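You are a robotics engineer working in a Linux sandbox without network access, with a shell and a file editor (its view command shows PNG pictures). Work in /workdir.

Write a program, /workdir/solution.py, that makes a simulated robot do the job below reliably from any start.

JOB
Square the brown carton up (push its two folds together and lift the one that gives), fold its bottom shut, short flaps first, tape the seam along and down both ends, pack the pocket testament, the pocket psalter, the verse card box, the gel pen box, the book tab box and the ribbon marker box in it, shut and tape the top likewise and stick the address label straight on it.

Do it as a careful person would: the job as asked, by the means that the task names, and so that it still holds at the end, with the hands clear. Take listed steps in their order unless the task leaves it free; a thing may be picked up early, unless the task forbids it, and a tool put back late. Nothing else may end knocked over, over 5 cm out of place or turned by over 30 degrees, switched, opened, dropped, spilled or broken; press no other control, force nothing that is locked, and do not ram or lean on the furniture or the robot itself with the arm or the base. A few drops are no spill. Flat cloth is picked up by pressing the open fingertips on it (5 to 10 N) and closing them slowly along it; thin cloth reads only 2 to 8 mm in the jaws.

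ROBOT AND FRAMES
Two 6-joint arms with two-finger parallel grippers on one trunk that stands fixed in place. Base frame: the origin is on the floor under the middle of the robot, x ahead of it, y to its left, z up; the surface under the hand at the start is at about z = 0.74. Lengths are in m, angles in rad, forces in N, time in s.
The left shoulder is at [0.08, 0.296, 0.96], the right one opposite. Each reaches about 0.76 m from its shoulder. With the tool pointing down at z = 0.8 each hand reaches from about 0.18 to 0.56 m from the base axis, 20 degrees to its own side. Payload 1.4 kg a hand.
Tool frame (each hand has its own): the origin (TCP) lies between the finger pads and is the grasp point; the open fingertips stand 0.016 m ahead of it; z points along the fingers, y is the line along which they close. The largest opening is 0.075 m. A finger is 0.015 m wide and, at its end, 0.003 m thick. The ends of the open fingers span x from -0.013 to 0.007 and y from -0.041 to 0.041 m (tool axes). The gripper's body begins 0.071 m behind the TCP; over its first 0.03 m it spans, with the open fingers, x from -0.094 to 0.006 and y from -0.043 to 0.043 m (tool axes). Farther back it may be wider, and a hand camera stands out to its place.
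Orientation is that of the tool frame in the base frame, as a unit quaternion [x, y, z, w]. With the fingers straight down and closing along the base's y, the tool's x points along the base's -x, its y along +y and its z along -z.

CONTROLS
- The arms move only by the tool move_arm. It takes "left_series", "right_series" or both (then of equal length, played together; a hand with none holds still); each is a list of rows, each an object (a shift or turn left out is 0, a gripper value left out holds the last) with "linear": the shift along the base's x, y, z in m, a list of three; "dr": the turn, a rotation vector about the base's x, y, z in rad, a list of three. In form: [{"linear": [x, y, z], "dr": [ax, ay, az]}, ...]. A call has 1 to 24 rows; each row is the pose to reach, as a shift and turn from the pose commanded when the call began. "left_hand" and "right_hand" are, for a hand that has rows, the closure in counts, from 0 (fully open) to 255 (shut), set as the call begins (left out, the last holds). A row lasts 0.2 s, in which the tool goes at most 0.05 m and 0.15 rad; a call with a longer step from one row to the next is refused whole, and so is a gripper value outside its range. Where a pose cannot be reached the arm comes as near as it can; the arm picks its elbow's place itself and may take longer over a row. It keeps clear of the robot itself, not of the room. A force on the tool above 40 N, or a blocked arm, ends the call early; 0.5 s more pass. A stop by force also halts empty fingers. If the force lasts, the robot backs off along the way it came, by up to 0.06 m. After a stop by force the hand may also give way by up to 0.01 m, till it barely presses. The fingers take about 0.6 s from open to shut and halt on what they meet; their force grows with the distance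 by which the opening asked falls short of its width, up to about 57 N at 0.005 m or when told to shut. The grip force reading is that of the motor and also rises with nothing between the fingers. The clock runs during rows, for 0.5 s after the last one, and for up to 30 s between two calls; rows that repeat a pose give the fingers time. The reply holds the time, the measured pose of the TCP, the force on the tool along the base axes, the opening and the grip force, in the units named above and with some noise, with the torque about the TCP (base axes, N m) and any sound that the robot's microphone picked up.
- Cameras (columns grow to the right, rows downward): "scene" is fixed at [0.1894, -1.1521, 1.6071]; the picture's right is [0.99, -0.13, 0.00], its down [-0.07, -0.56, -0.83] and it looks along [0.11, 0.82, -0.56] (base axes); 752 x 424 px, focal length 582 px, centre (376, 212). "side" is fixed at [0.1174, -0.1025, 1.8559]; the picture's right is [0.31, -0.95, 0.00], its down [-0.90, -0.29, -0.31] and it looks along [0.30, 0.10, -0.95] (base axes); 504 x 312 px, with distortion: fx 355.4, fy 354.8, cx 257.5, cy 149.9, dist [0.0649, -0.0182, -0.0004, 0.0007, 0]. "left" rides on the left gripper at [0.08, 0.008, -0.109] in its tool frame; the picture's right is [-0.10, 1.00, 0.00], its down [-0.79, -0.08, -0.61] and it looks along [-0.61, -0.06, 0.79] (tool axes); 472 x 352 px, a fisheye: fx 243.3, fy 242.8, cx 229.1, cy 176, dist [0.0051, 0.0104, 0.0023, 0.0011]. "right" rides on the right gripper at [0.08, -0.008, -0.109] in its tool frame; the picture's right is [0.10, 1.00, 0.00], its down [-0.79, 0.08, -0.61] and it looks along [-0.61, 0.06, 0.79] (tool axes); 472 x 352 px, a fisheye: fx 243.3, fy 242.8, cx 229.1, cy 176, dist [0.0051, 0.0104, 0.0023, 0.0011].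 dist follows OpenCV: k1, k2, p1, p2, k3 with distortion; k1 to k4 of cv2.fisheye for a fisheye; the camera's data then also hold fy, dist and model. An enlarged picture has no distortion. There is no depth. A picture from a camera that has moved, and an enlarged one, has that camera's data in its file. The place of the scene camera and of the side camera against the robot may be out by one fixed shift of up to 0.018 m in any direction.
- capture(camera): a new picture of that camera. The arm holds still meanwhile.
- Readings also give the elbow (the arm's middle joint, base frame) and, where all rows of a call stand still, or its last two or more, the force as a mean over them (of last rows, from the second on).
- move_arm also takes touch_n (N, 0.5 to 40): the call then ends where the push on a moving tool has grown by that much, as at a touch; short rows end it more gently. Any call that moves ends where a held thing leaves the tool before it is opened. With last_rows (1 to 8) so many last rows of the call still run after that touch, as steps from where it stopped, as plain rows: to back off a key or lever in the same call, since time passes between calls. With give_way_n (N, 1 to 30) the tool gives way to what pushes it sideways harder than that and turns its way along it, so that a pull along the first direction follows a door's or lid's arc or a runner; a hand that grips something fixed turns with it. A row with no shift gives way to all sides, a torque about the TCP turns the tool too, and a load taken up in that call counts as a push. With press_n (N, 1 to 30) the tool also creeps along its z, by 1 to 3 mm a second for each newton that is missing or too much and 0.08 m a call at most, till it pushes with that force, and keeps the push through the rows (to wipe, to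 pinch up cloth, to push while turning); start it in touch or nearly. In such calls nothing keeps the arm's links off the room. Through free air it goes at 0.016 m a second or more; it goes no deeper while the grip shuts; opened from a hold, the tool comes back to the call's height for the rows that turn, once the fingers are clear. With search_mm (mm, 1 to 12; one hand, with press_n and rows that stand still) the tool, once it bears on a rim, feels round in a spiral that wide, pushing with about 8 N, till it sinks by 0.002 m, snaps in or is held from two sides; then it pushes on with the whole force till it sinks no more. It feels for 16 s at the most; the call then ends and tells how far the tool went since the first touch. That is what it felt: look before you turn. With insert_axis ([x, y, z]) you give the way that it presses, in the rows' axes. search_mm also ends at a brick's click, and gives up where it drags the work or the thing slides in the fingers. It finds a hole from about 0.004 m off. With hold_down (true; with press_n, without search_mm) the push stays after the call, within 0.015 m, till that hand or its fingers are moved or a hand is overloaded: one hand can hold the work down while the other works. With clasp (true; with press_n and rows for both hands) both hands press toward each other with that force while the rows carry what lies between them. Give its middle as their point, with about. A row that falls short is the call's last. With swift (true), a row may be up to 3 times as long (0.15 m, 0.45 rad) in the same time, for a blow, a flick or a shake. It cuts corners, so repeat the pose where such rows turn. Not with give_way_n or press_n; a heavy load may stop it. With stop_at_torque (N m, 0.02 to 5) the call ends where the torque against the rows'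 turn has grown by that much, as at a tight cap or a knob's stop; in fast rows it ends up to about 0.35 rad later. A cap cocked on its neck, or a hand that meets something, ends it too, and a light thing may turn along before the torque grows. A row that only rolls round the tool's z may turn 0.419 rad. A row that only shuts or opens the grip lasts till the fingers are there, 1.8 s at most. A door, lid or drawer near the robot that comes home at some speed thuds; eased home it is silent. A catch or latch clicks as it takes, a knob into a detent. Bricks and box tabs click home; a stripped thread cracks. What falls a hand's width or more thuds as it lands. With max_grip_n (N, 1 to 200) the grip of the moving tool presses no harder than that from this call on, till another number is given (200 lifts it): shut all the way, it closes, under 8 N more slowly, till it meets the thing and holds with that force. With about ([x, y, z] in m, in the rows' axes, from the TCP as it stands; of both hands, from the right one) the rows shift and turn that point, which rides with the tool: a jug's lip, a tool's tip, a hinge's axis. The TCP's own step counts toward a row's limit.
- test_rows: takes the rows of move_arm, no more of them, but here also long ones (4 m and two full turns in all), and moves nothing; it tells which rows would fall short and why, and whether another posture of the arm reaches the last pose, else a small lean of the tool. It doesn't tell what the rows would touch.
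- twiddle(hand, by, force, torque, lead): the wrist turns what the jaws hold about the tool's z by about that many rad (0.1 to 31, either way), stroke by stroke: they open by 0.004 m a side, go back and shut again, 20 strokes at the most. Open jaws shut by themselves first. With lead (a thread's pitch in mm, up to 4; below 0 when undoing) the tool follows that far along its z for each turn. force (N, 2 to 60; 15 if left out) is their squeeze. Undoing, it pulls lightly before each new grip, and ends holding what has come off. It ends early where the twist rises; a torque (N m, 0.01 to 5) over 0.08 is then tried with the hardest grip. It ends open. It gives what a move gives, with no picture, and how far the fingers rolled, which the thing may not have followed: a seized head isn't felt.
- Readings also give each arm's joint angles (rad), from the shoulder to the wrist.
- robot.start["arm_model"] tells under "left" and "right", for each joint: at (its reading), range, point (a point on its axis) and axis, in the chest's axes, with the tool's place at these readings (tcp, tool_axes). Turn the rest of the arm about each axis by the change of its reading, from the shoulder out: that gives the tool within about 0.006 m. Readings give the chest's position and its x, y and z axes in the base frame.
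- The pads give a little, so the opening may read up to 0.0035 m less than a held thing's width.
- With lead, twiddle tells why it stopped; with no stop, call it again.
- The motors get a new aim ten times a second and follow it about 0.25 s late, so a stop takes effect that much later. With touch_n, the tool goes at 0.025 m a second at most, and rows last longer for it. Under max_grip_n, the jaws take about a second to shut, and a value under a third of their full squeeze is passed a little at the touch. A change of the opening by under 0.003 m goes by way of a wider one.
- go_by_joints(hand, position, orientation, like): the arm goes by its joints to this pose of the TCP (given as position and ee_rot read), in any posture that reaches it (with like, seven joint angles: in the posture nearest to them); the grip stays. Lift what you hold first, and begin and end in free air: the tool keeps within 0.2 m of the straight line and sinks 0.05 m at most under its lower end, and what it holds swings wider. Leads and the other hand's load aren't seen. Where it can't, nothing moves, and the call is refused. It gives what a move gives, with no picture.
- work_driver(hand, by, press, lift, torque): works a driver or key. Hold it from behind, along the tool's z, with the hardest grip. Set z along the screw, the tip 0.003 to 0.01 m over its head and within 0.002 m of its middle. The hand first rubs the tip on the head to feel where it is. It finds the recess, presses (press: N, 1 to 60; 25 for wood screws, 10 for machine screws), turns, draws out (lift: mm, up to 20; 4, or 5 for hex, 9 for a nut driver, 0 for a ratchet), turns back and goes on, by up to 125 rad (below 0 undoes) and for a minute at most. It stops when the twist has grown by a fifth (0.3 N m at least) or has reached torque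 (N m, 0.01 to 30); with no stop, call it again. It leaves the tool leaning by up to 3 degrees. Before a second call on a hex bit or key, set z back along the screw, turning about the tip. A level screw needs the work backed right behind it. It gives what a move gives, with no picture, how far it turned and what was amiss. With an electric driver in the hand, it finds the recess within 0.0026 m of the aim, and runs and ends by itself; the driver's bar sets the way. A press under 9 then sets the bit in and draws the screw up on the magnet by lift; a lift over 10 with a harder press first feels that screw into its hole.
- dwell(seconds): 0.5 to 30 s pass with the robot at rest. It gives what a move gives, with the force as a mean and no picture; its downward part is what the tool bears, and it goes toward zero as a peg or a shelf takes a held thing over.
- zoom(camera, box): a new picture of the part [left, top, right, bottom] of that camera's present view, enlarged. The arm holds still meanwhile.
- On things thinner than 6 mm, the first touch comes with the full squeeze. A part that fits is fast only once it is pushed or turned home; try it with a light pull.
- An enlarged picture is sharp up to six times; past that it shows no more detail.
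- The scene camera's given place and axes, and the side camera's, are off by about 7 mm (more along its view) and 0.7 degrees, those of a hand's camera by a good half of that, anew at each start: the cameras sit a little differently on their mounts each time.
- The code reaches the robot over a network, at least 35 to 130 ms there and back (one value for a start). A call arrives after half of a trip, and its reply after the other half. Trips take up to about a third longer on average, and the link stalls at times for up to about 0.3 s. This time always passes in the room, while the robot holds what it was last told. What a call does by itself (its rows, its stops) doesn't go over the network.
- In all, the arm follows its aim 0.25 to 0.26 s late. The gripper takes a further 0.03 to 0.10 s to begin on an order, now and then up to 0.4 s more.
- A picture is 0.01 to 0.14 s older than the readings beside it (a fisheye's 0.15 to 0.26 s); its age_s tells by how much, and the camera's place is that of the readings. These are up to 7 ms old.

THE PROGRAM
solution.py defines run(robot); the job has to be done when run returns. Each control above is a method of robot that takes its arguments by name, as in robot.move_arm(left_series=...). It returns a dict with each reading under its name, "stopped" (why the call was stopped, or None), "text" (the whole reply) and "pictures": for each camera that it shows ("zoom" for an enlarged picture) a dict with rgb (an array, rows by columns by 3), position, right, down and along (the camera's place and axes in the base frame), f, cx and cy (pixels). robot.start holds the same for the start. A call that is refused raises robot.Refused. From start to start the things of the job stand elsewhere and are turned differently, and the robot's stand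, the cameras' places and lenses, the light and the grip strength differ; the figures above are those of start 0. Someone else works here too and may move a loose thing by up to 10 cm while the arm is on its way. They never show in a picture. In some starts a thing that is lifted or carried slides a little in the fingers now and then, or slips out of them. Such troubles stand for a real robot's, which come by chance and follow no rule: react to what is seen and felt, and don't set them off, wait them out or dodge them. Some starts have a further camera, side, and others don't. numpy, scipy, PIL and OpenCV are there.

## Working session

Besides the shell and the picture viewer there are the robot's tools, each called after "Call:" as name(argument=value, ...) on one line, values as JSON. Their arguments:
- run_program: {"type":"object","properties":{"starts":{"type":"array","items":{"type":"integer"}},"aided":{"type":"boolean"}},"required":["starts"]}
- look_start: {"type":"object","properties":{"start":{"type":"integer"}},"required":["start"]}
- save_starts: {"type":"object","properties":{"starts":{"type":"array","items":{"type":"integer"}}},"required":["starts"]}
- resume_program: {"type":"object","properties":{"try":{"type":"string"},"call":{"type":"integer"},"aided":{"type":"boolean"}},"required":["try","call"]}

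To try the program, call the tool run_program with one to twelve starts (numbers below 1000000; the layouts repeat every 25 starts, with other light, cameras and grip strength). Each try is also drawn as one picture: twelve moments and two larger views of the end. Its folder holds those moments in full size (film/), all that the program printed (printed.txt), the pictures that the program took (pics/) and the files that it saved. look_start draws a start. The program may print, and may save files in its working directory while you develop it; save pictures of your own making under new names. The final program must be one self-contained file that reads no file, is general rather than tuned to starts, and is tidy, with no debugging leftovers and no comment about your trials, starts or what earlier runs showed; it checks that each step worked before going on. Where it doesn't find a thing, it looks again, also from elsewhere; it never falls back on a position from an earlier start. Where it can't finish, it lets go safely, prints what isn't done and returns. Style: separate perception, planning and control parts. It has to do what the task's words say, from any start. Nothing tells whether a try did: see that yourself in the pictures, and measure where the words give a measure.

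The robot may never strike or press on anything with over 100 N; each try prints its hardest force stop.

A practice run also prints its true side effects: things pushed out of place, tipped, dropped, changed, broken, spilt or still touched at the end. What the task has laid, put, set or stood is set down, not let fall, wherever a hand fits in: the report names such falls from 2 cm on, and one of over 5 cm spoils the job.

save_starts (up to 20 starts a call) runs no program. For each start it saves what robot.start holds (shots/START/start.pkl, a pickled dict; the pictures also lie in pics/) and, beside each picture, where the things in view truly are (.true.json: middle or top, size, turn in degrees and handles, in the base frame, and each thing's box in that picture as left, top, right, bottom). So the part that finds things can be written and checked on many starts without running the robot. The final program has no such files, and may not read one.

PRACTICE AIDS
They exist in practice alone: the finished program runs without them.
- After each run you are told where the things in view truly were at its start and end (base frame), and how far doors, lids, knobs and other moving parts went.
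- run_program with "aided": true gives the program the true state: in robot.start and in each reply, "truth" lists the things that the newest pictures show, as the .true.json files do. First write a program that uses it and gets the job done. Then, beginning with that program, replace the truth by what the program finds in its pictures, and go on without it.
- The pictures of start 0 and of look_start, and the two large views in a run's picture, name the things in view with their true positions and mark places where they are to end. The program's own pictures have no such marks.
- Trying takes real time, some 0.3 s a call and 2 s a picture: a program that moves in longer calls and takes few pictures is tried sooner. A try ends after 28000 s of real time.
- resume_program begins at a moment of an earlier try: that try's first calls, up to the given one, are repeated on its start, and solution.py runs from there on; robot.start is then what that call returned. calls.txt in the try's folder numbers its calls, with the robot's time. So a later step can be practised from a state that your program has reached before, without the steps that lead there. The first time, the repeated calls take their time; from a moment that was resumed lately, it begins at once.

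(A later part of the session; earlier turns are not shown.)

```bash
cd /workdir; ls runs/108_start533/film; python3 -c "
from PIL import Image
im=Image.open('runs/108_start533/film.png');print(im.size)
import glob
for f in sorted(glob.glob('runs/108_start533/film/*')): print(f,Image.open(f).size)
"; tail -45 runs/108_start538/calls.txt | cut -c1-230
```

```text
00_0s.png
01_48s.png
02_84s.png
03_145s.png
04_243s.png
05_393s.png
06_541s.png
07_745s.png
08_919s.png
09_1137s.png
10_1333s.png
11_1619s.png
(1280, 1000)
runs/108_start533/film/00_0s.png (640, 400)
runs/108_start533/film/01_48s.png (640, 400)
runs/108_start533/film/02_84s.png (640, 400)
runs/108_start533/film/03_145s.png (640, 400)
runs/108_start533/film/04_243s.png (640, 400)
runs/108_start533/film/05_393s.png (640, 400)
runs/108_start533/film/06_541s.png (640, 400)
runs/108_start533/film/07_745s.png (640, 400)
runs/108_start533/film/08_919s.png (640, 400)
runs/108_start533/film/09_1137s.png (640, 400)
runs/108_start533/film/10_1333s.png (640, 400)
runs/108_start533/film/11_1619s.png (640, 400)
414 958.0 s move_arm
415 959.2 s dwell
416 959.3 s zoom
417 962.4 s move_arm
418 963.6 s dwell
419 963.7 s zoom
420 964.8 s move_arm
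421 966.5 s move_arm
422 969.5 s move_arm
423 970.6 s move_arm
424 974.5 s dwell
425 976.2 s move_arm
426 977.1 s go_by_joints
427 977.9 s go_by_joints
428 981.6 s dwell
429 982.5 s go_by_joints
430 983.4 s go_by_joints
431 987.1 s dwell
432 988.0 s go_by_joints
433 988.9 s go_by_joints
434 992.5 s dwell
435 993.3 s go_by_joints
436 994.2 s go_by_joints
437 997.7 s dwell
438 998.6 s go_by_joints
439 999.4 s go_by_joints
440 1003.0 s dwell
441 1003.9 s go_by_joints
442 1004.8 s go_by_joints
443 1008.4 s dwell
444 1009.2 s go_by_joints
445 1010.1 s go_by_joints
446 1013.7 s dwell
447 1014.5 s go_by_joints
448 1015.4 s go_by_joints
449 1019.0 s dwell
450 1019.9 s go_by_joints
451 1020.8 s go_by_joints
452 1022.5 s move_arm
453 1024.1 s move_arm
454 1025.5 s move_arm
455 1026.6 s move_arm
456 1032.1 s move_arm
457 1033.9 s move_arm
458 1034.8 s move_arm
```

View /workdir/runs/108_start538/film.png

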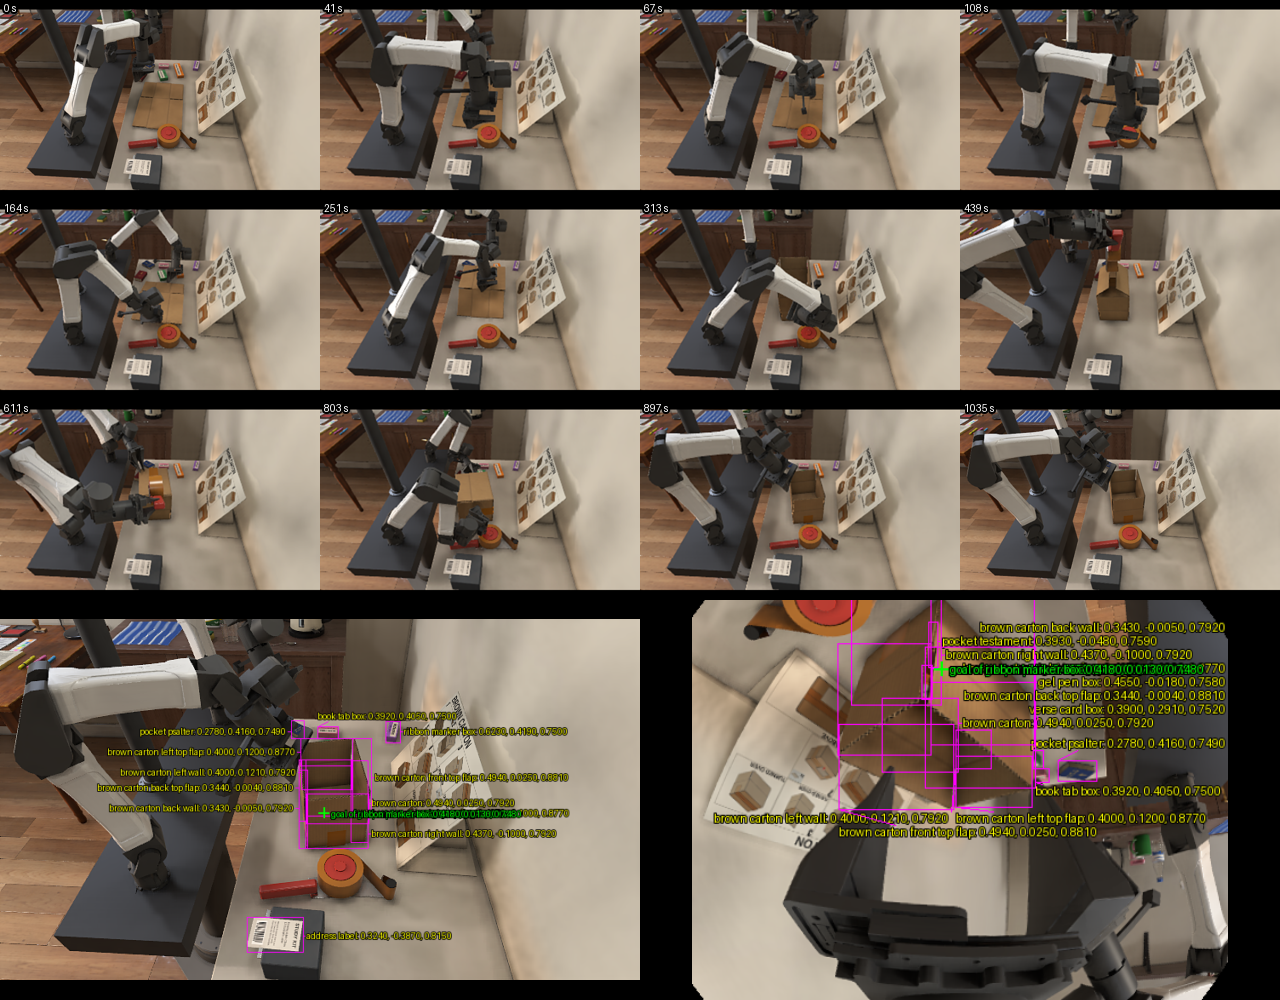

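```bash
cd /workdir && cat src/60_control.py; grep -n "no room for the hands" src/*.py
```

```text
# ======================================================================================
# Control
# ======================================================================================

class Control:
    """Plays moves on the robot and keeps the latest readings."""

    ROWS = 24
    LEAST_ROOM = -0.7       # the covering balls are this much more cautious than need be

    def __init__(self, robot, world):
        self.robot, self.world = robot, world
        self.reply = robot.start
        self.sounds = ""
        self.felt_width = 0.0       # at the latest grasp
        self.emptied = set()        # the hands that have lost what they last gripped
        self.at_work = dict.fromkeys(HANDS, False)      # whether the latest move went close to things
        for hand in HANDS:
            world.aim[hand] = self.reading(hand)

    def reading(self, hand):
        return tool_reading(self.reply, hand)

    def tool(self, hand):
        """Where the tool truly is, as far as the readings tell."""
        return self.world.arms[hand].true(self.reading(hand))

    def width(self, hand):
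        return self.reply[f"{hand}_gripper_width"]

    def holds(self, hand):
        return hand not in self.emptied and self.width(hand) > 0.01

    def wait(self, seconds):
        self.reply = self.robot.dwell(seconds=seconds)

    def zoom(self, hand, box):
        self.wait(0.5)      # pictures lag behind the readings
        return self.robot.zoom(camera=hand, box=box)["pictures"]["zoom"]

    def play(self, *moves, **options):
        """Play moves one after the other; a stop or a row that falls short is a setback.

        A hand's moves are shifted to where it last felt the surface that it presses on; the shift
        fades when it leaves the surface.
        """
        trim = dict.fromkeys(HANDS, vec())
        for move in moves:
            trim.update({hand: trim[hand] / 2 for hand in move.paths if hand not in move.feel})
            self.follow(replace(move, paths={h: shift(trim[h]) @ poses for h, poses in move.paths.items()}), options)
            for hand, contact in move.feel.items():
                if contact:
                    off = place(self.tool(hand), [contact.point])[0] - contact.spot
                    change = (off - trim[hand]) @ contact.normal
                    require(abs(off @ contact.normal) < contact.slack and abs(change) < contact.jolt,
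                            f"the {hand} hand has missed its contact")
                    trim[hand] = trim[hand] + change * contact.normal

    def follow(self, move, options):
        arms, aim = self.world.arms, self.world.aim
        spin = min(0.13, 0.04 + 3 * move.step)
        true = subdivide({hand: path(self.world.tool(hand), poses)
                          for hand, poses in move.paths.items()}, move.step, spin)
        rows = subdivide({hand: path(aim[hand], arms[hand].reading(poses[1:]))
                          for hand, poses in true.items()}, 0.048, 0.145)
        rows = {hand: path(poses[1:], *[poses[-1]] * move.rest) for hand, poses in rows.items()}
        self.world.opening.update(move.opening)
        self.at_work.update(dict.fromkeys(move.paths, bool(move.touch or move.ignore)))
        closures = {f"{hand}_hand": int(round(255 * (1 - opening / FULL_OPENING)))
                    for hand, opening in move.opening.items()}
        for first in range(0, max(map(len, rows.values())), self.ROWS):
            batch = {hand: poses[first:first + self.ROWS] for hand, poses in rows.items()}
            self.send(batch, {**closures, **options})

    def send(self, rows, options):
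        series = {}
        for hand, poses in rows.items():
            steps = zip(*difference(self.world.aim[hand], poses))
            series[f"{hand}_series"] = [{"linear": move.tolist(), "dr": spin.tolist()}
                                        for move, spin in steps]
        try:
            self.reply = self.robot.move_arm(**series, **options)
        except self.robot.Refused as refusal:
            raise Setback(refusal) from refusal
        lines = self.reply["text"].splitlines()
        self.sounds += "".join(line for line in lines if line.startswith("heard:"))
        trouble = self.reply["stopped"] or next((line for line in lines if "out of reach" in line), None)
        for hand in HANDS if self.reply["stopped"] else rows:
            self.world.aim[hand] = self.reading(hand) if trouble else rows[hand][-1]
        if trouble:
            self.emptied |= {hand for hand in rows if f"({hand} hand): the held thing left" in self.reply["text"]}
            raise Setback(trouble)

    def grip(self, hand, force=200):
        """Shut the fingers with at most that force; gives the width of what they hold."""
        still = Move({hand: self.world.tool(hand)}, rest=5, opening={hand: 0.0})
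        self.play(still, max_grip_n=force)
        self.world.opening[hand] = self.width(hand)
        return self.width(hand)

    def grasp(self, hand, force, width):
        """Grip a thing of that width; if it is missed, open again."""
        self.emptied.discard(hand)
        self.felt_width = self.grip(hand, force)
        if abs(self.felt_width - width) > 0.006:
            self.release(hand, min(width + 0.03, FULL_OPENING))
            raise Setback(f"the fingers feel {1000 * self.felt_width:.0f} mm, not {1000 * width:.0f} mm")

    def release(self, hand, opening):
        self.world.load.pop(hand, None)
        self.play(Move({hand: self.world.tool(hand)}, rest=2, opening={hand: opening}), max_grip_n=200)

    def go(self, move):
        """Bring the hands to the poses of a move, one after the other, through free air."""
        waiting = list(move.paths)
        while waiting:
            blocked = [hand for hand in waiting if not self.travel(hand, move.of(hand))]
            require(blocked != waiting, "a hand has no free way")
            waiting = blocked

    def travel(self, hand, move):
        """Take one hand to its pose, if there is a way."""
        goal, opening = path(move.paths[hand])[0], move.opening.get(hand, self.world.opening[hand])
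        if opening < self.world.opening[hand] and Planner(self.world).clearance(hand, goal) < 0.012:
            self.play(Move({hand: self.world.tool(hand)}, rest=3, opening=move.opening))
        way = Planner(self.world).route(hand, goal, opening)
        if way is None:
            return False
        self.play(Move({hand: way}, 0.048, opening=move.opening))
        if norm(origin(self.reading(hand)) - origin(self.world.aim[hand])) > 0.01 and hand not in self.world.load:
            self.renew_aim(hand)
        return True

    def begin(self, plan):
        """Go to the start of a manoeuvre; gives its other moves."""
        require(plan.room > self.LEAST_ROOM, "there is no room for the hands")
        moves = dict(plan.moves)
        self.go(moves.pop("hover"))
        return moves

    def stand_back(self, *hands):
        for hand in hands or HANDS:
            self.begin(plan_stand_back(self.world, hand))

    def withdraw(self):
        """After a setback, let each hand that is near something stop pushing, and draw it back and up."""
        for hand in sorted(HANDS, key=lambda hand: hand not in self.world.load):
            tool = self.world.tool(hand)
            if self.at_work[hand] or Planner(self.world).clearance(hand, tool) < 0.03:
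                x, y, z = origin(self.tool(hand)) - origin(tool)
                back = at(x, y, max(z, 0)) @ tool @ at(z=0 if hand in self.world.load else -0.03)
                with suppress(Setback):
                    self.play(Move({hand: at(z=[0.01, 0.07]) @ back}, 0.015))
            self.renew_aim(hand)

    def renew_aim(self, hand):
        """Rows count from the commanded pose, which is not known after a stop; so command it outright."""
        aim = self.world.aim[hand]
        try:
            self.reply = self.robot.go_by_joints(
                hand=hand, position=origin(aim).tolist(), like=list(self.reply[f"{hand}_joint angles"]),
                orientation=Rotation.from_matrix(aim[:3, :3]).as_quat().tolist())
        except self.robot.Refused:
            self.world.aim[hand] = self.reading(hand)
src/60_control.py:136:        require(plan.room > self.LEAST_ROOM, "there is no room for the hands")
```

```bash
cd /workdir && cat src/50_planning.py
```

```text
# ======================================================================================
# Planning: clearances, routes and the tuning of manoeuvres
# ======================================================================================

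# A point of the tool that bears on a surface, the spot where it is expected, the surface's normal,
# and how far along that the surface may be from the spot, and from where it was last felt.
Contact = namedtuple("Contact", "point spot normal slack jolt", defaults=(0.033, 0.033))


def tip_contact(tool, normal, slack=0.033):
    return Contact(TIP, place(tool, [TIP])[0], normal, slack)


@dataclass
class Move:
    """Paths of one or both hands, played together."""

    paths: dict
    step: float = 0.04                                  # the longest shift in one row
    rest: int = 0                                       # rows of standing still at the end
    opening: dict = field(default_factory=dict)         # set as the move begins
    touch: tuple = ()                                   # what fingertips and load may touch
    ignore: tuple = ()                                  # what moves along, or is gone by then
    feel: dict = field(default_factory=dict)            # pressing hands -> the Contact at the end, or None

    def of(self, hand):
        """One hand's share of the move."""
        return replace(self, paths={hand: self.paths[hand]},
                       opening={h: width for h, width in self.opening.items() if h == hand})


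def gaps(centres, radii, solids):
    """The clearance between balls (... x n x 3) and the nearest solid."""
    nearest = np.full(centres.shape[:-1], 1.0)
    for solid in solids:
        local = np.abs((centres - origin(solid.pose)) @ solid.pose[:3, :3])
        if solid.form == "drum":
            local = vec(np.hypot(local[..., 0], local[..., 1]), 0, local[..., 2])
        beyond = local - solid.half
        nearest = np.minimum(nearest, norm(np.maximum(beyond, 0)) + np.minimum(beyond.max(-1), 0))
    return nearest - radii


def ball_gaps(a, a_radii, b, b_radii):
    squares = (a * a).sum(-1)[..., None] + (b * b).sum(-1)[..., None, :]
    distances = np.sqrt(np.maximum(squares - 2 * a @ np.swapaxes(b, -1, -2), 0))
    return (distances - a_radii[:, None] - b_radii).min((-1, -2))


def filling_balls(solids):
    centres, radii = [np.zeros((0, 3))], []
    for solid in solids:
        radius = max(solid.half.min(), 0.01)
        spans = np.maximum(solid.half - radius, 0) * (0.8 if solid.form == "drum" else 1.0)
        axes = [np.linspace(-span, span, 1 + int(np.ceil(span / radius / 1.5))) for span in spans]
        grid = np.stack(np.meshgrid(*axes), -1).reshape(-1, 3)
        centres.append(place(solid.pose, grid))
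        radii += [radius] * len(grid)
    return np.concatenate(centres), np.array(radii)


def sliding_gaps(world, name, solids, start, goal):
    """The clearance of a thing, given by its solids in its own frame, on its way over the table."""
    others = [s for key, group in world.obstacles().items() if key not in (name, "table") for s in group]
    balls, radii = filling_balls(solids)
    return gaps(place(blend(start, goal, np.linspace(0, 1, 12)), balls), radii, others).min(1)


class Planner:
    """Rates moves by their room: 1 or more is comfortable, under 0 collides or is out of reach."""

    JOINT_ROOM, FREE_ROOM, WORK_ROOM, ARM_ROOM, SELF_ROOM = 0.1, 0.02, 0.008, 0.05, 0.02
    random = np.random.default_rng(0)       # shared, so that a second try gets another plan

    def __init__(self, world):
        self.world = world
        self.obstacles = world.obstacles()
        self.loads = {hand: filling_balls(world.load.get(hand, ())) for hand in HANDS}
        self.tools = {hand: world.tool(hand) for hand in HANDS}

    def rooms(self, move, tools, opening):
        """The room of each pose (columns) in each respect (rows)."""
        near = [s for name, group in self.obstacles.items() for s in group
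                if name in move.touch and name not in move.ignore]
        far = [s for name, group in self.obstacles.items() for s in group
               if name not in move.touch + move.ignore]
        rows, true, nominal = [], [], []
        for hand, arm in self.world.arms.items():
            poses = path(move.paths.get(hand, tools[hand]))
            q, joint_room = arm.posture(poses)
            load, load_radii = self.loads[hand]
            balls = np.concatenate([arm.balls(q, opening[hand]), place(poses, load)], 1)
            radii = np.r_[BALL_RADIUS, load_radii]
            true += [balls, radii]
            nominal += [arm.balls(q, opening[hand], true=False), BALL_RADIUS]
            if hand in move.paths:
                held = np.arange(len(BALL_RADIUS), len(radii))
                whole, body, limb, tool = ((balls[:, part], radii[part]) for part in (
                    np.r_[MOVING_BALLS, held], BODY_BALLS, LIMB_BALLS, np.r_[TOOL_BALLS, held]))
                free = np.c_[gaps(*whole, far + STAND), gaps(*nominal[-2:], STAND)[:, MOVING_BALLS]]
                rows += [joint_room / self.JOINT_ROOM, free.min(-1) / self.FREE_ROOM,
                         gaps(*body, near).min(-1) / self.WORK_ROOM,
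                         ball_gaps(*limb, *tool) / self.SELF_ROOM]
        return np.array(rows + [np.minimum(ball_gaps(*true), ball_gaps(*nominal)) / self.ARM_ROOM])

    def clearance(self, hand, tool):
        """How far the arm and its load are from the nearest thing."""
        return self.rooms(Move({hand: tool}), self.tools, self.world.opening)[1, 0] * self.FREE_ROOM

    def rate(self, moves):
        """The least room of a manoeuvre, and a cost that sums up what is lacking."""
        tools, opening = dict(self.tools), dict(self.world.opening)
        least = []
        for move in moves.values():
            opening.update(move.opening)
            least += list(self.rooms(move, tools, opening).min(1))
            tools.update({hand: path(poses)[-1] for hand, poses in move.paths.items()})
        return min(least), (np.maximum(1 - np.array(least), 0) ** 2).sum()

    def descend(self, rate, starts, spread, low, high, rounds):
        """Random descent on the cost until the room is comfortable; gives room and argument."""
        room, cost, best = min(((*rate(x), x) for x in starts), key=lambda result: result[1])
        for _ in range(rounds):
            if room >= 0.95:
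                break
            chosen = self.random.random(len(best)) < max(0.4, 1.5 / len(best))
            size = 10 ** self.random.uniform(-1.3, 0)
            x = np.clip(best + size * chosen * self.random.normal(0, spread, len(best)), low, high)
            result = rate(x)
            if result[1] < cost:
                (room, cost), best = result, x
        return room, best

    def tune(self, build, rounds=250, **ranges):
        """The manoeuvre build(**values) with most room; ranges are (preferred, low, high)."""
        preferred, low, high = np.array(list(ranges.values()), float).T

        def rate(x):
            room, cost = self.rate(build(**dict(zip(ranges, x))))
            return room, cost + 0.3 * (((x - preferred) / (high - low)) ** 2).sum()

        room, best = self.descend(rate, [preferred], (high - low) / 2, low, high, rounds)
        values = dict(zip(ranges, best))
        return Plan(room, values, build(**values))

    def route(self, hand, goal, opening):
        """A path through free air from where the hand is to the goal, or None."""
        arm = self.world.arms[hand]
        first, last = arm.posture(path(self.tools[hand], goal))[0]
        opening = {**self.world.opening, hand: max(opening, self.world.opening[hand])}
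        ends = self.rooms(Move({hand: path(self.tools[hand], goal)}), self.tools, opening)

        def through(vias):
            corners = np.vstack([first, vias.reshape(2, 6), last])
            marks = np.r_[0, np.cumsum(np.abs(np.diff(corners, axis=0) * LEVERS).max(1) + 1e-6)]
            along = np.linspace(0, marks[-1], 2 + int(marks[-1] / 0.02))
            q = np.stack([np.interp(along, marks, joint) for joint in corners.T], 1)
            return arm.tool(q, sag=0.0), along

        def rate(vias):
            poses, along = through(vias)
            # Close to the ends no more room is asked for than the ends themselves have.
            asked = np.minimum(ends[:, :1] + 6 * along, ends[:, 1:] + 6 * (along[-1] - along))
            room = self.rooms(Move({hand: poses}), self.tools, opening) + 1 - np.minimum(asked, 1)
            return room.min(), (np.maximum(1 - room, 0) ** 2).sum() + along[-1]

        straight = np.linspace(first, last, 4)[1:3]
        starts = [(straight + lift * RAISE).ravel() for lift in (0, 0.2, 0.4, 0.7)]
        low, high = np.tile(JOINT_LOW + 0.1, 2), np.tile(JOINT_HIGH - 0.1, 2)
        room, vias = self.descend(rate, np.clip(starts, low, high), 0.6, low, high, 500)
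        return through(vias)[0][1:] if room > 0.4 else None


Plan = namedtuple("Plan", "room values moves")
LEVERS = np.array([0.45, 0.45, 0.35, 0.25, 0.2, 0.15])      # how far a joint's turn moves the hand
RAISE = np.array([0, -1.0, 0, 0, 0, 0])                     # the joint motion that lifts the hand

GAZE = at(0.08, 0, -0.109) @ Ry(-17)        # the middle of what a hand's camera sees past the fingers


def first_good(options, merit, enough):
    """The first option whose merit is enough, else the best one; None if there are none."""
    tried = []
    for option in options:
        if merit(option) >= enough:
            return option
        tried.append(option)
    return max(tried, key=merit, default=None)


def bearing(world, hand, target):
    """The direction, as a yaw, in which a point lies from an arm's foot."""
    outward = target - origin(world.arms[hand].foot)
    return np.degrees(np.arctan2(outward[1], outward[0]))


def plan_look(world, hand, target, distance, tilt, swing=0.0, roll=0.0):
    """Aim a hand's camera at a point, tilted from the vertical and swung out of the arm's plane."""
    facing = shift(target) @ Rz(bearing(world, hand, target))
    opening = {} if hand in world.load else {hand: FULL_OPENING}

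    def build(distance, tilt, swing, roll):
        gaze = facing @ Rz(swing) @ Ry(-tilt) @ DOWN @ at(z=-distance) @ Rz(roll)
        return {"hover": Move({hand: gaze @ inverse(GAZE)}, opening=opening)}

    return Planner(world).tune(build, distance=(distance, distance - 0.06, distance + 0.1),
                               tilt=(tilt, tilt - 35, tilt + 35), swing=(swing, swing - 35, swing + 35),
                               roll=(roll, roll - 30, roll + 30))


def plan_stand_back(world, hand):
    """Take a hand away from the carton; an empty one faces it from there."""
    if hand == "right" and world.hold is not None:
        return plan_show_gun(world, -0.27, 0.03)
    return plan_look(world, hand, origin(world.carton.middle), 0.42, 48, 15 * (hand == "right"))


# Distance, tilt, swing and roll of the left hand's looks at the flat carton that together
# reveal the arm's errors; the right hand's are their mirror images.
CALIBRATION_LOOKS = ((0.27, 55, -50, 0), (0.3, 30, -25, 30), (0.27, 55, 0, 30), (0.35, 45, 25, 60),
                     (0.27, 55, -25, -60), (0.27, 45, -25, -90), (0.27, 45, 0, -30),
                     (0.27, 45, 50, -60), (0.27, 30, 75, -30))
```

```bash
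cd /workdir && cat src/20_arm.py; sed -n 1,150p src/56_plan_goods.py
```

```text
# ======================================================================================
# Models: the arms
# ======================================================================================

DOWN = Ry(180)                      # fingers straight down, camera toward the robot
TIP = vec(z=0.015)                  # the fingertips in the tool frame
FROM_TIP = shift(-TIP)
FULL_OPENING = 0.075

JOINT_LOW = np.array([-2.583, -1.536, -1.536, -1.536, -1.536, -2.059])
JOINT_HIGH = np.array([2.583, 2.059, 1.483, 1.536, 1.536, 2.059])
JOINT_STIFFNESS = np.array([280, 280, 280, 13.5, 13.5, 12.0])          # N m / rad
JOINT_FLEX = np.radians([0, 0.045, 0, 0.5, 0.7, 0])                    # unread, per N m
JOINT_PLAY = np.radians([0, 0.25, 0.1, 0.1, 0.1, 0])
LINK_MASSES = ((1, (0, 0, 0.13), 1.4), (2, (0.12, 0, 0.05), 1.0), (3, (0.05, 0, 0.02), 0.45),
               (4, (0.03, 0, 0), 0.4), (5, (0.08, 0, 0), 0.6))
LINK_OFFSETS = (at(0.02), at(z=0.264), at(0.245, 0, 0.06), at(0.074))
FLANGE = at(0.1663, 0, -0.044) @ Ry(90)


def arm_spheres():
    """Balls that cover the left arm: link, centre, radius and the finger (-1, 0, 1) they ride on."""
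    rods = [(0, (0, 0, -0.04), (0.01, 0, 0), 0.052, 2, 0),
            (1, (0, 0, 0.05), (0, 0, 0.264), 0.042, 5, 0),
            (2, (0.05, 0, 0.06), (0.245, 0, 0.06), 0.038, 6, 0),
            (3, (0.03, 0, 0.04), (0.03, 0, 0.04), 0.034, 1, 0),
            (3, (0.074, 0, 0.055), (0.074, 0, 0), 0.035, 3, 0),
            (6, (-0.044, 0, -0.14), (-0.044, 0, -0.1), 0.031, 3, 0),
            (6, (-0.083, -0.035, -0.08), (-0.083, 0.035, -0.08), 0.012, 4, 0),
            (6, (-0.005, -0.035, -0.08), (-0.005, 0.035, -0.08), 0.012, 4, 0),
            (6, (0.01, 0, -0.125), (0.06, 0, -0.125), 0.008, 4, 0),
            (6, (0.085, 0.009, -0.119), (0.085, 0.009, -0.119), 0.021, 1, 0)]
    for s in (-1, 1):
        rods += [(6, (0, s * 0.002, 0.011), (-0.002, s * 0.008, -0.022), 0.004, 4, s),
                 (6, (-0.004, s * 0.009, -0.036), (-0.004, s * 0.017, -0.06), 0.008, 3, s),
                 (6, (-0.02, s * 0.003, -0.006), (-0.078, s * 0.016, -0.062), 0.006, 5, s)]
    balls = [(link, centre, radius, finger) for link, a, b, radius, count, finger in rods
             for centre in np.linspace(a, b, count)]
    return [np.array(column) for column in zip(*balls)]


BALL_LINK, BALL_CENTRE, BALL_RADIUS, BALL_FINGER = arm_spheres()
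MOVING_BALLS = np.flatnonzero(BALL_LINK > 0)
BODY_BALLS = np.flatnonzero((BALL_LINK > 0) & ((BALL_FINGER == 0) | (BALL_CENTRE[:, 2] < -0.03)))
LIMB_BALLS = np.flatnonzero(BALL_LINK <= 2)[:-1]
TOOL_BALLS = np.flatnonzero(BALL_LINK == 6)[3:]


class Arm:
    """One arm's kinematics, with the errors by which it differs from its readings.

    errors: six joint offsets, the twist of the arm's foot and the twist of its camera.
    """

    ERROR_SPREAD = np.r_[np.radians([1, 1, 1, 3, 3, 3]), [0.012] * 3, np.radians([0.6, 0.6, 0.01]),
                         [0.004] * 3, np.radians([0.4] * 3)]

    def __init__(self, hand, errors=np.zeros(18)):
        self.hand = hand
        self.errors = errors
        self.foot = at(0.06, 0.3 * SIDE[hand], 0.96)
        self.misplacement = self.foot @ twist(errors[6:12]) @ inverse(self.foot)
        self.camera_twist = twist(errors[12:])

    def frames(self, q):
        """The nominal frames of the six links and of the tool."""
        a = np.degrees(np.moveaxis(q, -1, 0))
        frames = [self.foot @ Rz(a[0])]
        for offset, joint in zip(LINK_OFFSETS, (Ry(a[1]), Ry(a[2]), Ry(a[3]), Rz(-a[4]))):
            frames.append(frames[-1] @ offset @ joint)
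        frames.append(frames[-1] @ Rx(a[5]))
        return frames + [frames[-1] @ FLANGE]

    def solve(self, T):
        """Nominal joint angles for a tool pose, and the reach that is left (negative: too far)."""
        wrist = inverse(self.foot) @ T @ inverse(FLANGE)
        x, y, z = np.moveaxis(origin(wrist), -1, 0)
        q1 = np.arctan2(y, x)
        M = Rz(-np.degrees(q1)) @ wrist
        q5 = -np.arcsin(np.clip(M[..., 1, 0], -1, 1))
        pitch = np.arctan2(-M[..., 2, 0], M[..., 0, 0])
        q6 = np.arctan2(-M[..., 1, 2], M[..., 1, 1])
        out, up = np.hypot(x, y) - 0.02 - 0.074 * np.cos(pitch), z + 0.074 * np.sin(pitch)
        upper, fore, span = 0.264, np.hypot(0.245, 0.06), np.hypot(out, up)
        bend = np.arccos(np.clip((span ** 2 - upper ** 2 - fore ** 2) / (2 * upper * fore), -1, 1))
        q2 = np.arctan2(out, up) - np.arctan2(fore * np.sin(bend), upper + fore * np.cos(bend))
        q3 = bend - np.arctan2(0.245, 0.06)
        q4 = (pitch - q2 - q3 + np.pi) % (2 * np.pi) - np.pi
        return np.stack([q1, q2, q3, q4, q5, q6], -1), upper + fore - span

    @staticmethod
    def torques(frames, link, point, force):
        """The joint torques of a force (base axes) at a point of a link."""
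        spot = origin(frames[link]) + rotate(frames[link], point)
        torque = np.zeros(spot.shape[:-1] + (6,))
        for joint, (axis, sign) in enumerate(((2, 1), (1, 1), (1, 1), (1, 1), (2, -1), (0, 1))):
            if joint <= link:
                moment = np.cross(spot - origin(frames[joint]), force)
                torque[..., joint] = sign * (frames[joint][..., :3, axis] * moment).sum(-1)
        return torque

    def sag(self, q):
        """How far the arm's weight bends the joints beyond their readings."""
        frames = self.frames(q)
        load = sum(self.torques(frames, link, centre, (0, 0, -9.81 * mass))
                   for link, centre, mass in LINK_MASSES)
        return JOINT_FLEX * load + JOINT_PLAY * np.tanh(load / 0.05)

    def tool(self, q, sag=None):
        """Where the tool truly is when the joints read q."""
        sag = self.sag(q) if sag is None else sag
        return self.misplacement @ self.frames(q + self.errors[:6] + sag)[-1]

    def posture(self, T):
        """The joint readings, sag aside, of a true tool pose, and their room (rad) to a limit."""
        q, slack = self.solve(inverse(self.misplacement) @ T)
        q = q - self.errors[:6]
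        room = np.minimum(q - JOINT_LOW, JOINT_HIGH - q).min(-1)
        return q, np.minimum(room, 8 * slack)

    def true(self, reading):
        return self.tool(self.solve(reading)[0])

    def reading(self, T):
        """The pose to command so that the tool truly gets to T, within the joints' ranges."""
        q = self.posture(T)[0]
        q = np.clip(q - self.sag(q), JOINT_LOW + 0.01, JOINT_HIGH - 0.01)
        q[..., 2] = np.maximum(q[..., 2], -1.15)
        return self.frames(q)[-1]

    def pressing(self, T, force, point=TIP):
        """The pose to aim at so that the soft arm, held up at T, exerts the force there."""
        q = self.solve(inverse(self.misplacement) @ T)[0]
        frames = self.frames(q)
        bent = self.frames(q + self.torques(frames, 6, point, force) / JOINT_STIFFNESS)
        return T @ inverse(frames[-1]) @ bent[-1]

    def balls(self, q, opening, true=True):
        """The centres of the covering balls, truly or as the robot's own checks see them."""
        frames = np.stack(self.frames(q + self.errors[:6] if true else q), -3)
        frames = (self.misplacement @ frames if true else frames)[..., BALL_LINK, :, :]
        centres = (BALL_CENTRE + vec(y=BALL_FINGER * opening / 2)) * (1, SIDE[self.hand], 1)
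        return origin(frames) + rotate(frames, centres)
# ======================================================================================
# Planning: the goods and the label
# ======================================================================================

# The goods in the order of packing, each with the x of its pile at the carton's right end.
PILES = {"pocket testament": -0.030, "gel pen box": 0.036, "pocket psalter": -0.030,
         "ribbon marker box": 0.036, "verse card box": -0.030, "book tab box": 0.036}
PILE_Y = -0.052
GOODS_MIDDLE = vec(0.46, 0.25, TABLE)       # of the part of the table on which the left hand can pick
FLOOR = 0.008                       # the carton's floor over the table
TIP_HEIGHT = 0.008                  # of the fingertips over the underside of what they hold


def pile_height(world, name):
    """How high the goods in the carton reach over its floor where that item is to lie."""
    spot = [(PILES[name], PILE_Y, 0)]
    tops = [berth[2, 3] + ITEMS[other][2] for other, berth in world.packed.items()
            if np.all(np.abs(place(inverse(berth), spot)[0, :2]) < np.array(ITEMS[other][:2]) / 2 + 0.015)]
    return max(tops, default=FLOOR) - FLOOR


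def item_grip(name, pitch, roll):
    """The tool in the item's frame, leaning so that hand and camera fit into the carton."""
    along = max(0.012, ITEMS[name][0] / 2 - 0.035)
    return at(along, 0, TIP_HEIGHT) @ Rx(roll) @ Ry(-pitch) @ DOWN @ FROM_TIP


def plan_pick(world, name, rounds=60):
    planner, opening = Planner(world), min(FULL_OPENING, ITEMS[name][1] + 0.022)
    work = dict(touch=("table", *world.items), ignore=(name,))

    def tuned(ground):
        def build(pitch, roll):
            tool = ground @ item_grip(name, pitch, roll)
            return {"hover": Move({"left": at(z=0.05) @ tool}, opening={"left": opening}),
                    "lower": Move({"left": tool}, 0.015, 1, **work)}

        return planner.tune(build, rounds, pitch=(35, 30, 40), roll=(0, -4, 4))

    return max((tuned(world.items[name] @ Rz(yaw)) for yaw in (0, 180)), key=lambda plan: plan.room)


def within_reach(world, name, room=0.3):
    return plan_pick(world, name).room > room


def drag_goals(world, name):
    """Places with a free way to them at which an item can be picked up: the nearest in each direction."""
    ground = world.items[name]
    x, y, _ = origin(ground)
    inward = GOODS_MIDDLE - origin(ground)
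    directions = [angle for angle in range(0, 360, 20) if vec(cos(angle), sin(angle)) @ inward > 0]
    for length in np.arange(0.03, 0.26, 0.025):
        for direction in list(directions):
            way = length * vec(cos(direction), sin(direction))
            goal = shift(way) @ ground
            if goal[0, 3] < min(x, world.table_edge + 0.06) or goal[1, 3] > max(y + 0.005, 0.36):
                directions.remove(direction)        # it leads toward an edge of the table
            elif plan_pick(replace(world, items={**world.items, name: goal}), name, 0).room > 0.9:
                directions.remove(direction)
                clearance = sliding_gaps(world, name, item_solids(name, np.eye(4)), ground, goal)
                if clearance.min() >= min(0.008, clearance[0] - 0.001):
                    yield shift(way + 0.006 * unit(way)) @ ground


def next_item(world, mishaps):
    """An item that can be picked up or drawn near: one that has given least trouble, for the lower pile."""
    names = sorted((name for name in PILES if name in world.items),
                   key=lambda name: (mishaps[name] // 2, round(pile_height(world, name) / 0.022)))
    return next((name for name in names
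                 if within_reach(world, name) or next(drag_goals(world, name), None) is not None), names[0])


def plan_hook(world, name, goal, roll):
    """Hook the fingertips behind an item and draw it over the table."""
    ground, arm = world.items[name], world.arms["left"]
    way = origin(goal) - origin(ground)
    sides = [ground @ Rz(90 * k) @ at(ITEMS[name][k % 2] / 2) for k in range(4)]
    side = min(sides, key=lambda side: side[:3, 0] @ way)
    work = dict(touch=("table", *world.items), ignore=(name,))

    def build(pitch, yaw, roll):
        gap = np.interp(pitch, [15, 45], [0.02, 0.014])

        def fingers(pull, z, force):
            spot = shift(np.multiply.outer(pull, unit(way))) @ side @ at(gap, 0, z)
            return {"left": arm.pressing(spot @ Rz(yaw) @ Ry(-pitch) @ DOWN @ Rz(roll) @ FROM_TIP, vec(z=-force))}

        length = norm(way) + gap - 0.006
        return {"hover": Move(fingers(0.025, 0.06, 0), opening={"left": 0.022 * max(cos(2 * (yaw - roll)), 0)}),
                "hook": Move(fingers([0.01, 0, 0], [0.042, 0.028, 0.008], 1), 0.01, 1, **work),
                "draw": Move(fingers(length, 0.008, 1.5), 0.01, 1, **work),
                "ease": Move(fingers([length, length - 0.02], [0.008, 0.012], 0), 0.01, 1, **work),
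                "free": Move(fingers(length - 0.02, 0.06, 0), 0.015, **work)}

    return Planner(world).tune(build, pitch=(30, 15, 66), yaw=(0, -60, 60), roll=(roll, roll - 80, roll + 80))


def plan_tow(world, name, goal, flip):
    """Grip an item wherever it can be reached, and slide it over the table."""
    length, width = ITEMS[name][:2]
    wide, work = {"left": min(FULL_OPENING, width + 0.022)}, dict(touch=("table", *world.items), ignore=(name,))

    def build(pitch, along):
        grip = Rz(flip) @ at(along, 0, TIP_HEIGHT + 0.003) @ Ry(-pitch) @ DOWN @ FROM_TIP
        return {"hover": Move({"left": at(z=0.04) @ world.items[name] @ grip}, opening=wide),
                "lower": Move({"left": world.items[name] @ grip}, 0.01, 1, **work),
                "grip": Move({"left": world.items[name] @ grip}, rest=5, opening={"left": width - 0.008}, **work),
                "draw": Move({"left": goal @ grip}, 0.015, 1, **work),
                "open": Move({"left": goal @ grip}, rest=2, opening=wide, **work),
                "free": Move({"left": at(z=0.06) @ goal @ grip}, 0.015, **work)}

    return Planner(world).tune(build, pitch=(20, -35, 66), along=(0, 0.012 - length / 2, length / 2 - 0.012))


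def plan_shove(world, name, goal):
    """Press the fingertips on top of an item and slide it over the table."""
    arm, top = world.arms["left"], origin(world.items[name] @ at(z=ITEMS[name][2]))
    way = origin(goal) - origin(world.items[name])
    work = dict(touch=("table", *world.items), ignore=(name,))

    def build(pitch, yaw, roll):
        def fingers(share, z, force):
            tool = shift(top + share * way + vec(z=z)) @ Rz(yaw) @ Ry(-pitch) @ DOWN @ Rz(roll) @ FROM_TIP
            return {"left": arm.pressing(tool, force * (0.6 * share * unit(way) + vec(z=-1)))}

        return {"hover": Move(fingers(0, 0.03, 0), opening={"left": 0.0}),
                "press": Move(fingers(0, 0, 8), 0.008, 1, **work),
                "draw": Move(fingers(1, 0, 8), 0.01, 1, **work),
                "ease": Move(fingers(1, 0.004, 0), 0.01, **work),
                "free": Move(fingers(1, 0.05, 0), 0.015, **work)}

    return Planner(world).tune(build, pitch=(-22, -33, -18), yaw=(0, -180, 180), roll=(0, -180, 180))


def plan_topple(world, name):
    """With a rising fingertip, tip over an item that stands on its edge between the open fingers."""
    _, width, thickness, _ = ITEMS[name]
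    ground, tool = world.items[name], world.tool("left")
    free = (world.opening["left"] - thickness) / 2

    def merit(way):
        goal = shift(1.5 * width * way) @ ground
        clearance = sliding_gaps(world, name, item_solids(name, np.eye(4)), ground, goal)[4:].min()
        return min(clearance, 0.01), -norm(origin(goal) - GOODS_MIDDLE)

    way = max(tool[:3, 1], -tool[:3, 1], key=merit)
    heights = np.array([0.5, 0.5, 1.1, 2]) * width - TIP_HEIGHT
    sweep = shift(np.outer([0, free - 0.004, free + width, free + width / 2], way) + vec(z=heights)) @ tool
    return Move({"left": sweep}, 0.008, ignore=(name,)), shift(width * way) @ ground
```

```bash
cd /workdir && sed -n 150,200p src/56_plan_goods.py; grep -n "def pack" -A95 src/70_job.py; grep -n "STAND" -A6 src/30_things.py | head -30
```

```text
    return Move({"left": sweep}, 0.008, ignore=(name,)), shift(width * way) @ ground


def best_drag(world, name):
    """A plan that brings an item within reach, with its goal; or None."""
    planners = [*(partial(plan_tow, flip=flip) for flip in (0, 180)),
                *(partial(plan_hook, roll=roll) for roll in (0, 90, -90)), plan_shove]
    drags = ((planner(world, name, goal), goal) for goal in islice(drag_goals(world, name), 3) for planner in planners)
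    return first_good(drags, lambda drag: drag[0].room, 0.5)


def plan_stow(world, name, grip):
    """Lower the held item on its pile, the hand leaning away from the nearer long wall."""
    length, width = ITEMS[name][:2]
    pile_x = PILES[name]
    height = pile_height(world, name)
    floor = world.carton.ground @ at(z=FLOOR + height)
    nearest_end = length / 2 - HALF_LENGTH + 0.008
    inside = dict(touch=("carton", "table", "packed"))

    def build(y, lean, entry_x, entry_y, entry_lean):
        def tool(x, y, z, lean):
            return floor @ at(x, y, z + abs(sin(lean)) * width / 2) @ Ry(-lean) @ Rz(-90) @ grip

        lean *= np.sign(pile_x)
        rim = 2 * LONG_HINGE + FLAP - height
        way = blend(tool(entry_x, y + entry_y, rim + 0.025, entry_lean), tool(pile_x, y, 0.03, lean),
                    np.linspace(0, 1, 9))
        return {"hover": Move({"left": way[0]}, **inside),
                "enter": Move({"left": way[1:]}, 0.02, **inside),
                "land": Move({"left": tool(pile_x, y, 0.002, lean)}, 0.007, 1, **inside),
                "free": Move({"left": way[::-1]}, 0.03, opening={"left": width + 0.007}, **inside)}

    plan = Planner(world).tune(build, y=(max(PILE_Y, nearest_end), nearest_end, -0.02), lean=(10, 0, 18),
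                               entry_x=(pile_x / 3, -0.03, 0.03), entry_y=(0.005, 0, 0.04),
                               entry_lean=(5, -10, 25))
    return plan, at(pile_x, plan.values["y"], FLOOR + height) @ Rz(90)


def label_spots(world):
    """The middles of the long flaps, first the one that is better to reach."""
    return sorted((world.carton.mouth @ at(x) for x in (-0.039, 0.039)), key=lambda spot: abs(spot[0, 3] - 0.39))


def label_grip(yaw, along=0.0, across=0.0, pitch=0.0):
    """The tool in the frame of the label, whose free end it pinches from above and below."""
    return at(along - 0.03, across) @ Rz(yaw) @ Ry(pitch - 90) @ Rz(-90) @ DOWN @ FROM_TIP


def laying(spot, pinch, back, z):
    """The right hand, with the label sloping down from it to the spot; pinch: the arguments of label_grip."""
312:    def pack(self):
313-        world = self.world
314-        if self.item in world.items:
315-            self.mishaps[self.item] += 1
316-            if world.carton.is_under(world.items[self.item]):
317-                self.scout.find_fallen(self.item)
318-            elif self.mishaps[self.item] % 2 == 0:
319-                self.item = None        # it may be easier to get at once others are out of the way
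320-        if self.item is None:
321-            self.seat()
322-            self.item = next_item(world, self.mishaps)
323-        if self.item in world.items:
324-            self.draw_near(self.item)
325-            self.pick(self.item)
326-        if self.item not in world.packed:
327-            self.stow(self.item)
328-        self.item = None
329-
330-    def stow(self, name):
331-        world, control, scout = self.world, self.control, self.scout
332-        plan, berth = plan_stow(world, name, self.item_grip)
333-        moves = control.begin(plan)
334-        control.play(moves["enter"], moves["land"])
335-        require(control.holds("left"), f"the {name} has slipped out of the hand")
336-        self.item_grip = self.way_back = None
337-        world.items[name] = world.carton.ground @ berth     # until it is seen there
338-        control.release("left", moves["free"].opening["left"])
339-        control.play(moves["free"])
340-        require(scout.find_packed(name, berth), f"the {name} is not to be seen in the carton")
341-        scout.find_carton()
342-
343-    def draw_near(self, name):
344-        world, control = self.world, self.control
345-        self.scout.find_item(name)
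346-        for _ in range(4):
347-            if within_reach(world, name, 0.3 - 0.3 * (self.mishaps[name] // 2)):
348-                return
349-            drag = best_drag(world, name)
350-            require(drag, f"there is no way to bring the {name} within reach")
351-            plan, goal = drag
352-            control.play(*control.begin(plan).values(), max_grip_n=LIGHT_GRIP)
353-            world.items[name] = goal
354-            self.scout.find_item(name)
355-
356-    def pick(self, name):
357-        world, control = self.world, self.control
358-        control.begin(plan_pick(world, name))
359-        require(self.scout.sights(name), f"the {name} is no longer where it was")
360-        plan = plan_pick(world, name)
361-        over, down = Move(plan.moves["hover"].paths), control.begin(plan)["lower"]
362-        control.play(down)
363-        try:
364-            control.grasp("left", LIGHT_GRIP, ITEMS[name][1])
365-        except Setback:
366-            if abs(control.felt_width - ITEMS[name][2]) < 0.004:
367-                sweep, world.items[name] = plan_topple(world, name)
368-                control.play(sweep)
369-            raise
370-        self.item_grip, self.way_back = item_grip(name, plan.values["pitch"], 0), (over, down)
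371-        del world.items[name]
372-        world.load["left"] = item_solids(name, inverse(self.item_grip))
373-        control.play(over)
374-
375-    def lay_label(self):
376-        world, control, scout = self.world, self.control, self.scout
377-        if self.pinch is None:
378-            if self.setbacks and scout.label_on_carton() is not None:
379-                return
380-            self.seat(leeway=2)
381-            self.peel_label()
382-        else:
383-            control.grip("right", LIGHT_GRIP)       # after a setback the label may only stick to a finger
384-        pinch = scout.find_pinch(self.pinch)
385-        if pinch is None:
386-            scout.find_label()
387-            self.pinch = self.way_back = None
388-            control.release("right", FULL_OPENING)
389-            raise Setback("the label has stayed on its feeder")
390-        self.pinch, world.load["right"] = pinch, label_solids(inverse(label_grip(*pinch)))
391-        lay, pin, *let_go = control.begin(plan_label(world, pinch)).values()
392-        control.play(lay, pin)
393-        self.pinch = self.way_back = None
394-        del world.load["right"]
395-        control.play(*let_go)
396-
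397-    def peel_label(self):
398-        world, control, scout = self.world, self.control, self.scout
399-        scout.find_label()
400-        plan, moves = self.approach(scout.find_label, plan_peel, label_solids(world.feeder))
401-        self.pinch = np.array([plan.values["yaw"], 0, 0])
402-        control.play(moves["enter"], moves["raise"])
403-        control.grip("right", LIGHT_GRIP)
404-        self.way_back = (Move({"right": at(z=0.1) @ world.tool("right")}), Move({"right": world.tool("right")}, 0.01))
405-        world.load["right"] = label_solids(inverse(label_grip(*self.pinch)))
406-        control.play(moves["peel"])
407-
144:STAND = [Solid(at(0, 0, 0.824), vec(0.159, 0.455, 0.028)), Solid(at(0, 0, 0.85), vec(0.13, 0.455, 0.02)),
145-         Solid(at(-0.07, 0, 1.3), vec(0.04, 0.04, 0.45))]
146-
147-
148-def fixed_solids(flat):
149-    """The table, and a slanted keep-out zone behind the flat carton, where the sheet leans."""
150-    x, y, _ = origin(flat.ground @ at(y=-HALF_WIDTH))
```

```bash
cd /workdir && ls runs/108_start538/ runs/108_start538/pics | tail -12; sed -n 385,414p runs/108_start538/calls.txt | tr '\n' ';'; echo; grep -n "def find_item" -A60 src/45_scout.py; grep -n "def look" -A25 src/45_scout.py
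```

```text
444_zoom.json
444_zoom.png
456_zoom.json
456_zoom.png
462_zoom.json
462_zoom.png
464_zoom.json
464_zoom.png
468_zoom.json
468_zoom.png
471_zoom.json
471_zoom.png
385 899.4 s zoom;386 900.6 s dwell;387 900.8 s zoom;388 906.2 s move_arm;389 907.3 s dwell;390 907.5 s zoom;391 911.1 s move_arm;392 912.2 s dwell;393 912.4 s zoom;394 913.4 s move_arm;395 915.0 s move_arm;396 918.1 s move_arm;397 919.1 s move_arm;398 926.9 s move_arm;399 930.4 s move_arm;400 934.2 s move_arm;401 935.9 s move_arm;402 937.1 s move_arm;403 939.6 s move_arm;404 940.7 s dwell;405 940.9 s zoom;406 946.4 s move_arm;407 947.3 s move_arm;408 948.2 s move_arm;409 949.3 s dwell;410 949.5 s zoom;411 950.6 s dwell;412 950.8 s zoom;413 957.0 s move_arm;414 958.0 s move_arm;
186:    def find_item(self, name):
187-        world = self.world
188-        for swing in (0, 25):
189-            view = self.look("left", origin(world.items[name]), 0.17, 0.3, 25, swing)
190-            ground, quality = locate([view.disregard(world.carton.solids())], partial(item_solids, name),
191-                                     world.items[name], 0.12, 90)
192-            if quality > self.FOUND:
193-                world.items[name] = ground
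194-                return
195-            self.overview([name])
196-        raise Setback(f"the {name} is not to be seen clearly")
197-
198-    def sights(self, name):
199-        """Whether the left hand, from close by, still sees the item; corrects its place."""
200-        ground, views = self.world.items[name], [self.glance("left", origin(self.world.items[name]), 0.12)]
201-        x, quality = refine(views, lambda x: item_solids(name, nudged(ground, x)), [0.01, 0.01, 5], (30, 15, 6))
202-        self.world.items[name] = nudged(ground, x)
203-        return quality > self.FOUND
204-
205-    def find_packed(self, name, berth=None):
206-        """Whether the item lies in the carton: near its berth, under the hand, or else anywhere."""
207-        world, model = self.world, partial(item_solids, name)
208-        ground = world.carton.ground
209-        if berth is not None:
210-            views = [self.glance("left", origin(ground @ berth), 0.13).into(world.carton)]
211-            places = [search(views, model, ground @ berth, 0.012, 6)]
212-        else:
213-            views = []
214-            for hand in HANDS:
215-                views.append(self.look(hand, origin(ground), 0.17, 0.36, 5).into(world.carton))
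216-                self.control.stand_back(hand)
217-            places = [search(views, model, ground @ at(z=FLOOR + z), 0.06, 90) for z in (0, 0.022, 0.044)]
218-        found = max(places, key=lambda pose: agreement(views, model(pose)))
219-        right, wrong = coverage(views, model(found))
220-        if right > 0.002 + 0.7 * wrong:
221-            world.packed[name] = inverse(ground) @ found
222-            world.items.pop(name, None)
223-        return name in world.packed
224-
225-    def find_fallen(self, name):
226-        """An item that left the hand over the carton lies in that, or else on the table."""
227-        self.find_carton()
228-        if not self.find_packed(name):
229-            self.overview([name])
16:    def look(self, hand, target, radius, *stance):
17-        self.control.begin(plan_look(self.world, hand, target, *stance))
18-        return self.glance(hand, target, radius)
19-
20-    def stayed(self, solids, hands):
21-        """Whether a thing is still where it was, as the hands that have come close see it."""
22-        corners = all_corners(solids)
23-        middle = corners.mean(0)
24-        views = [self.glance(hand, middle, norm(corners - middle).max() + 0.04) for hand in hands]
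25-        offset, quality = displacement(views, solids)
26-        return quality > self.FOUND and norm(offset) < 0.006
27-
28-    # ---- the first look round ----
29-
30-    def survey(self):
31-        self.calibrate()
32-        world = self.world
33-        x, y, _ = origin(world.carton.ground)
34-        world.zone = (world.table_edge + 0.1, x + 0.06, min(y - 0.1, 0.02), y - 0.01)
35-        world.gun = on_table(x + 0.14, y - 0.4) @ at(z=GUN_HALF_WIDTH)
36-        world.feeder = on_table(x, y - 0.5) @ at(z=LABEL_HEIGHT)
37-        self.find_gun()
38-        self.find_label()
39-        world.gun_home = world.gun
40-        self.control.stand_back("right")
41-        self.overview(ITEMS)
```

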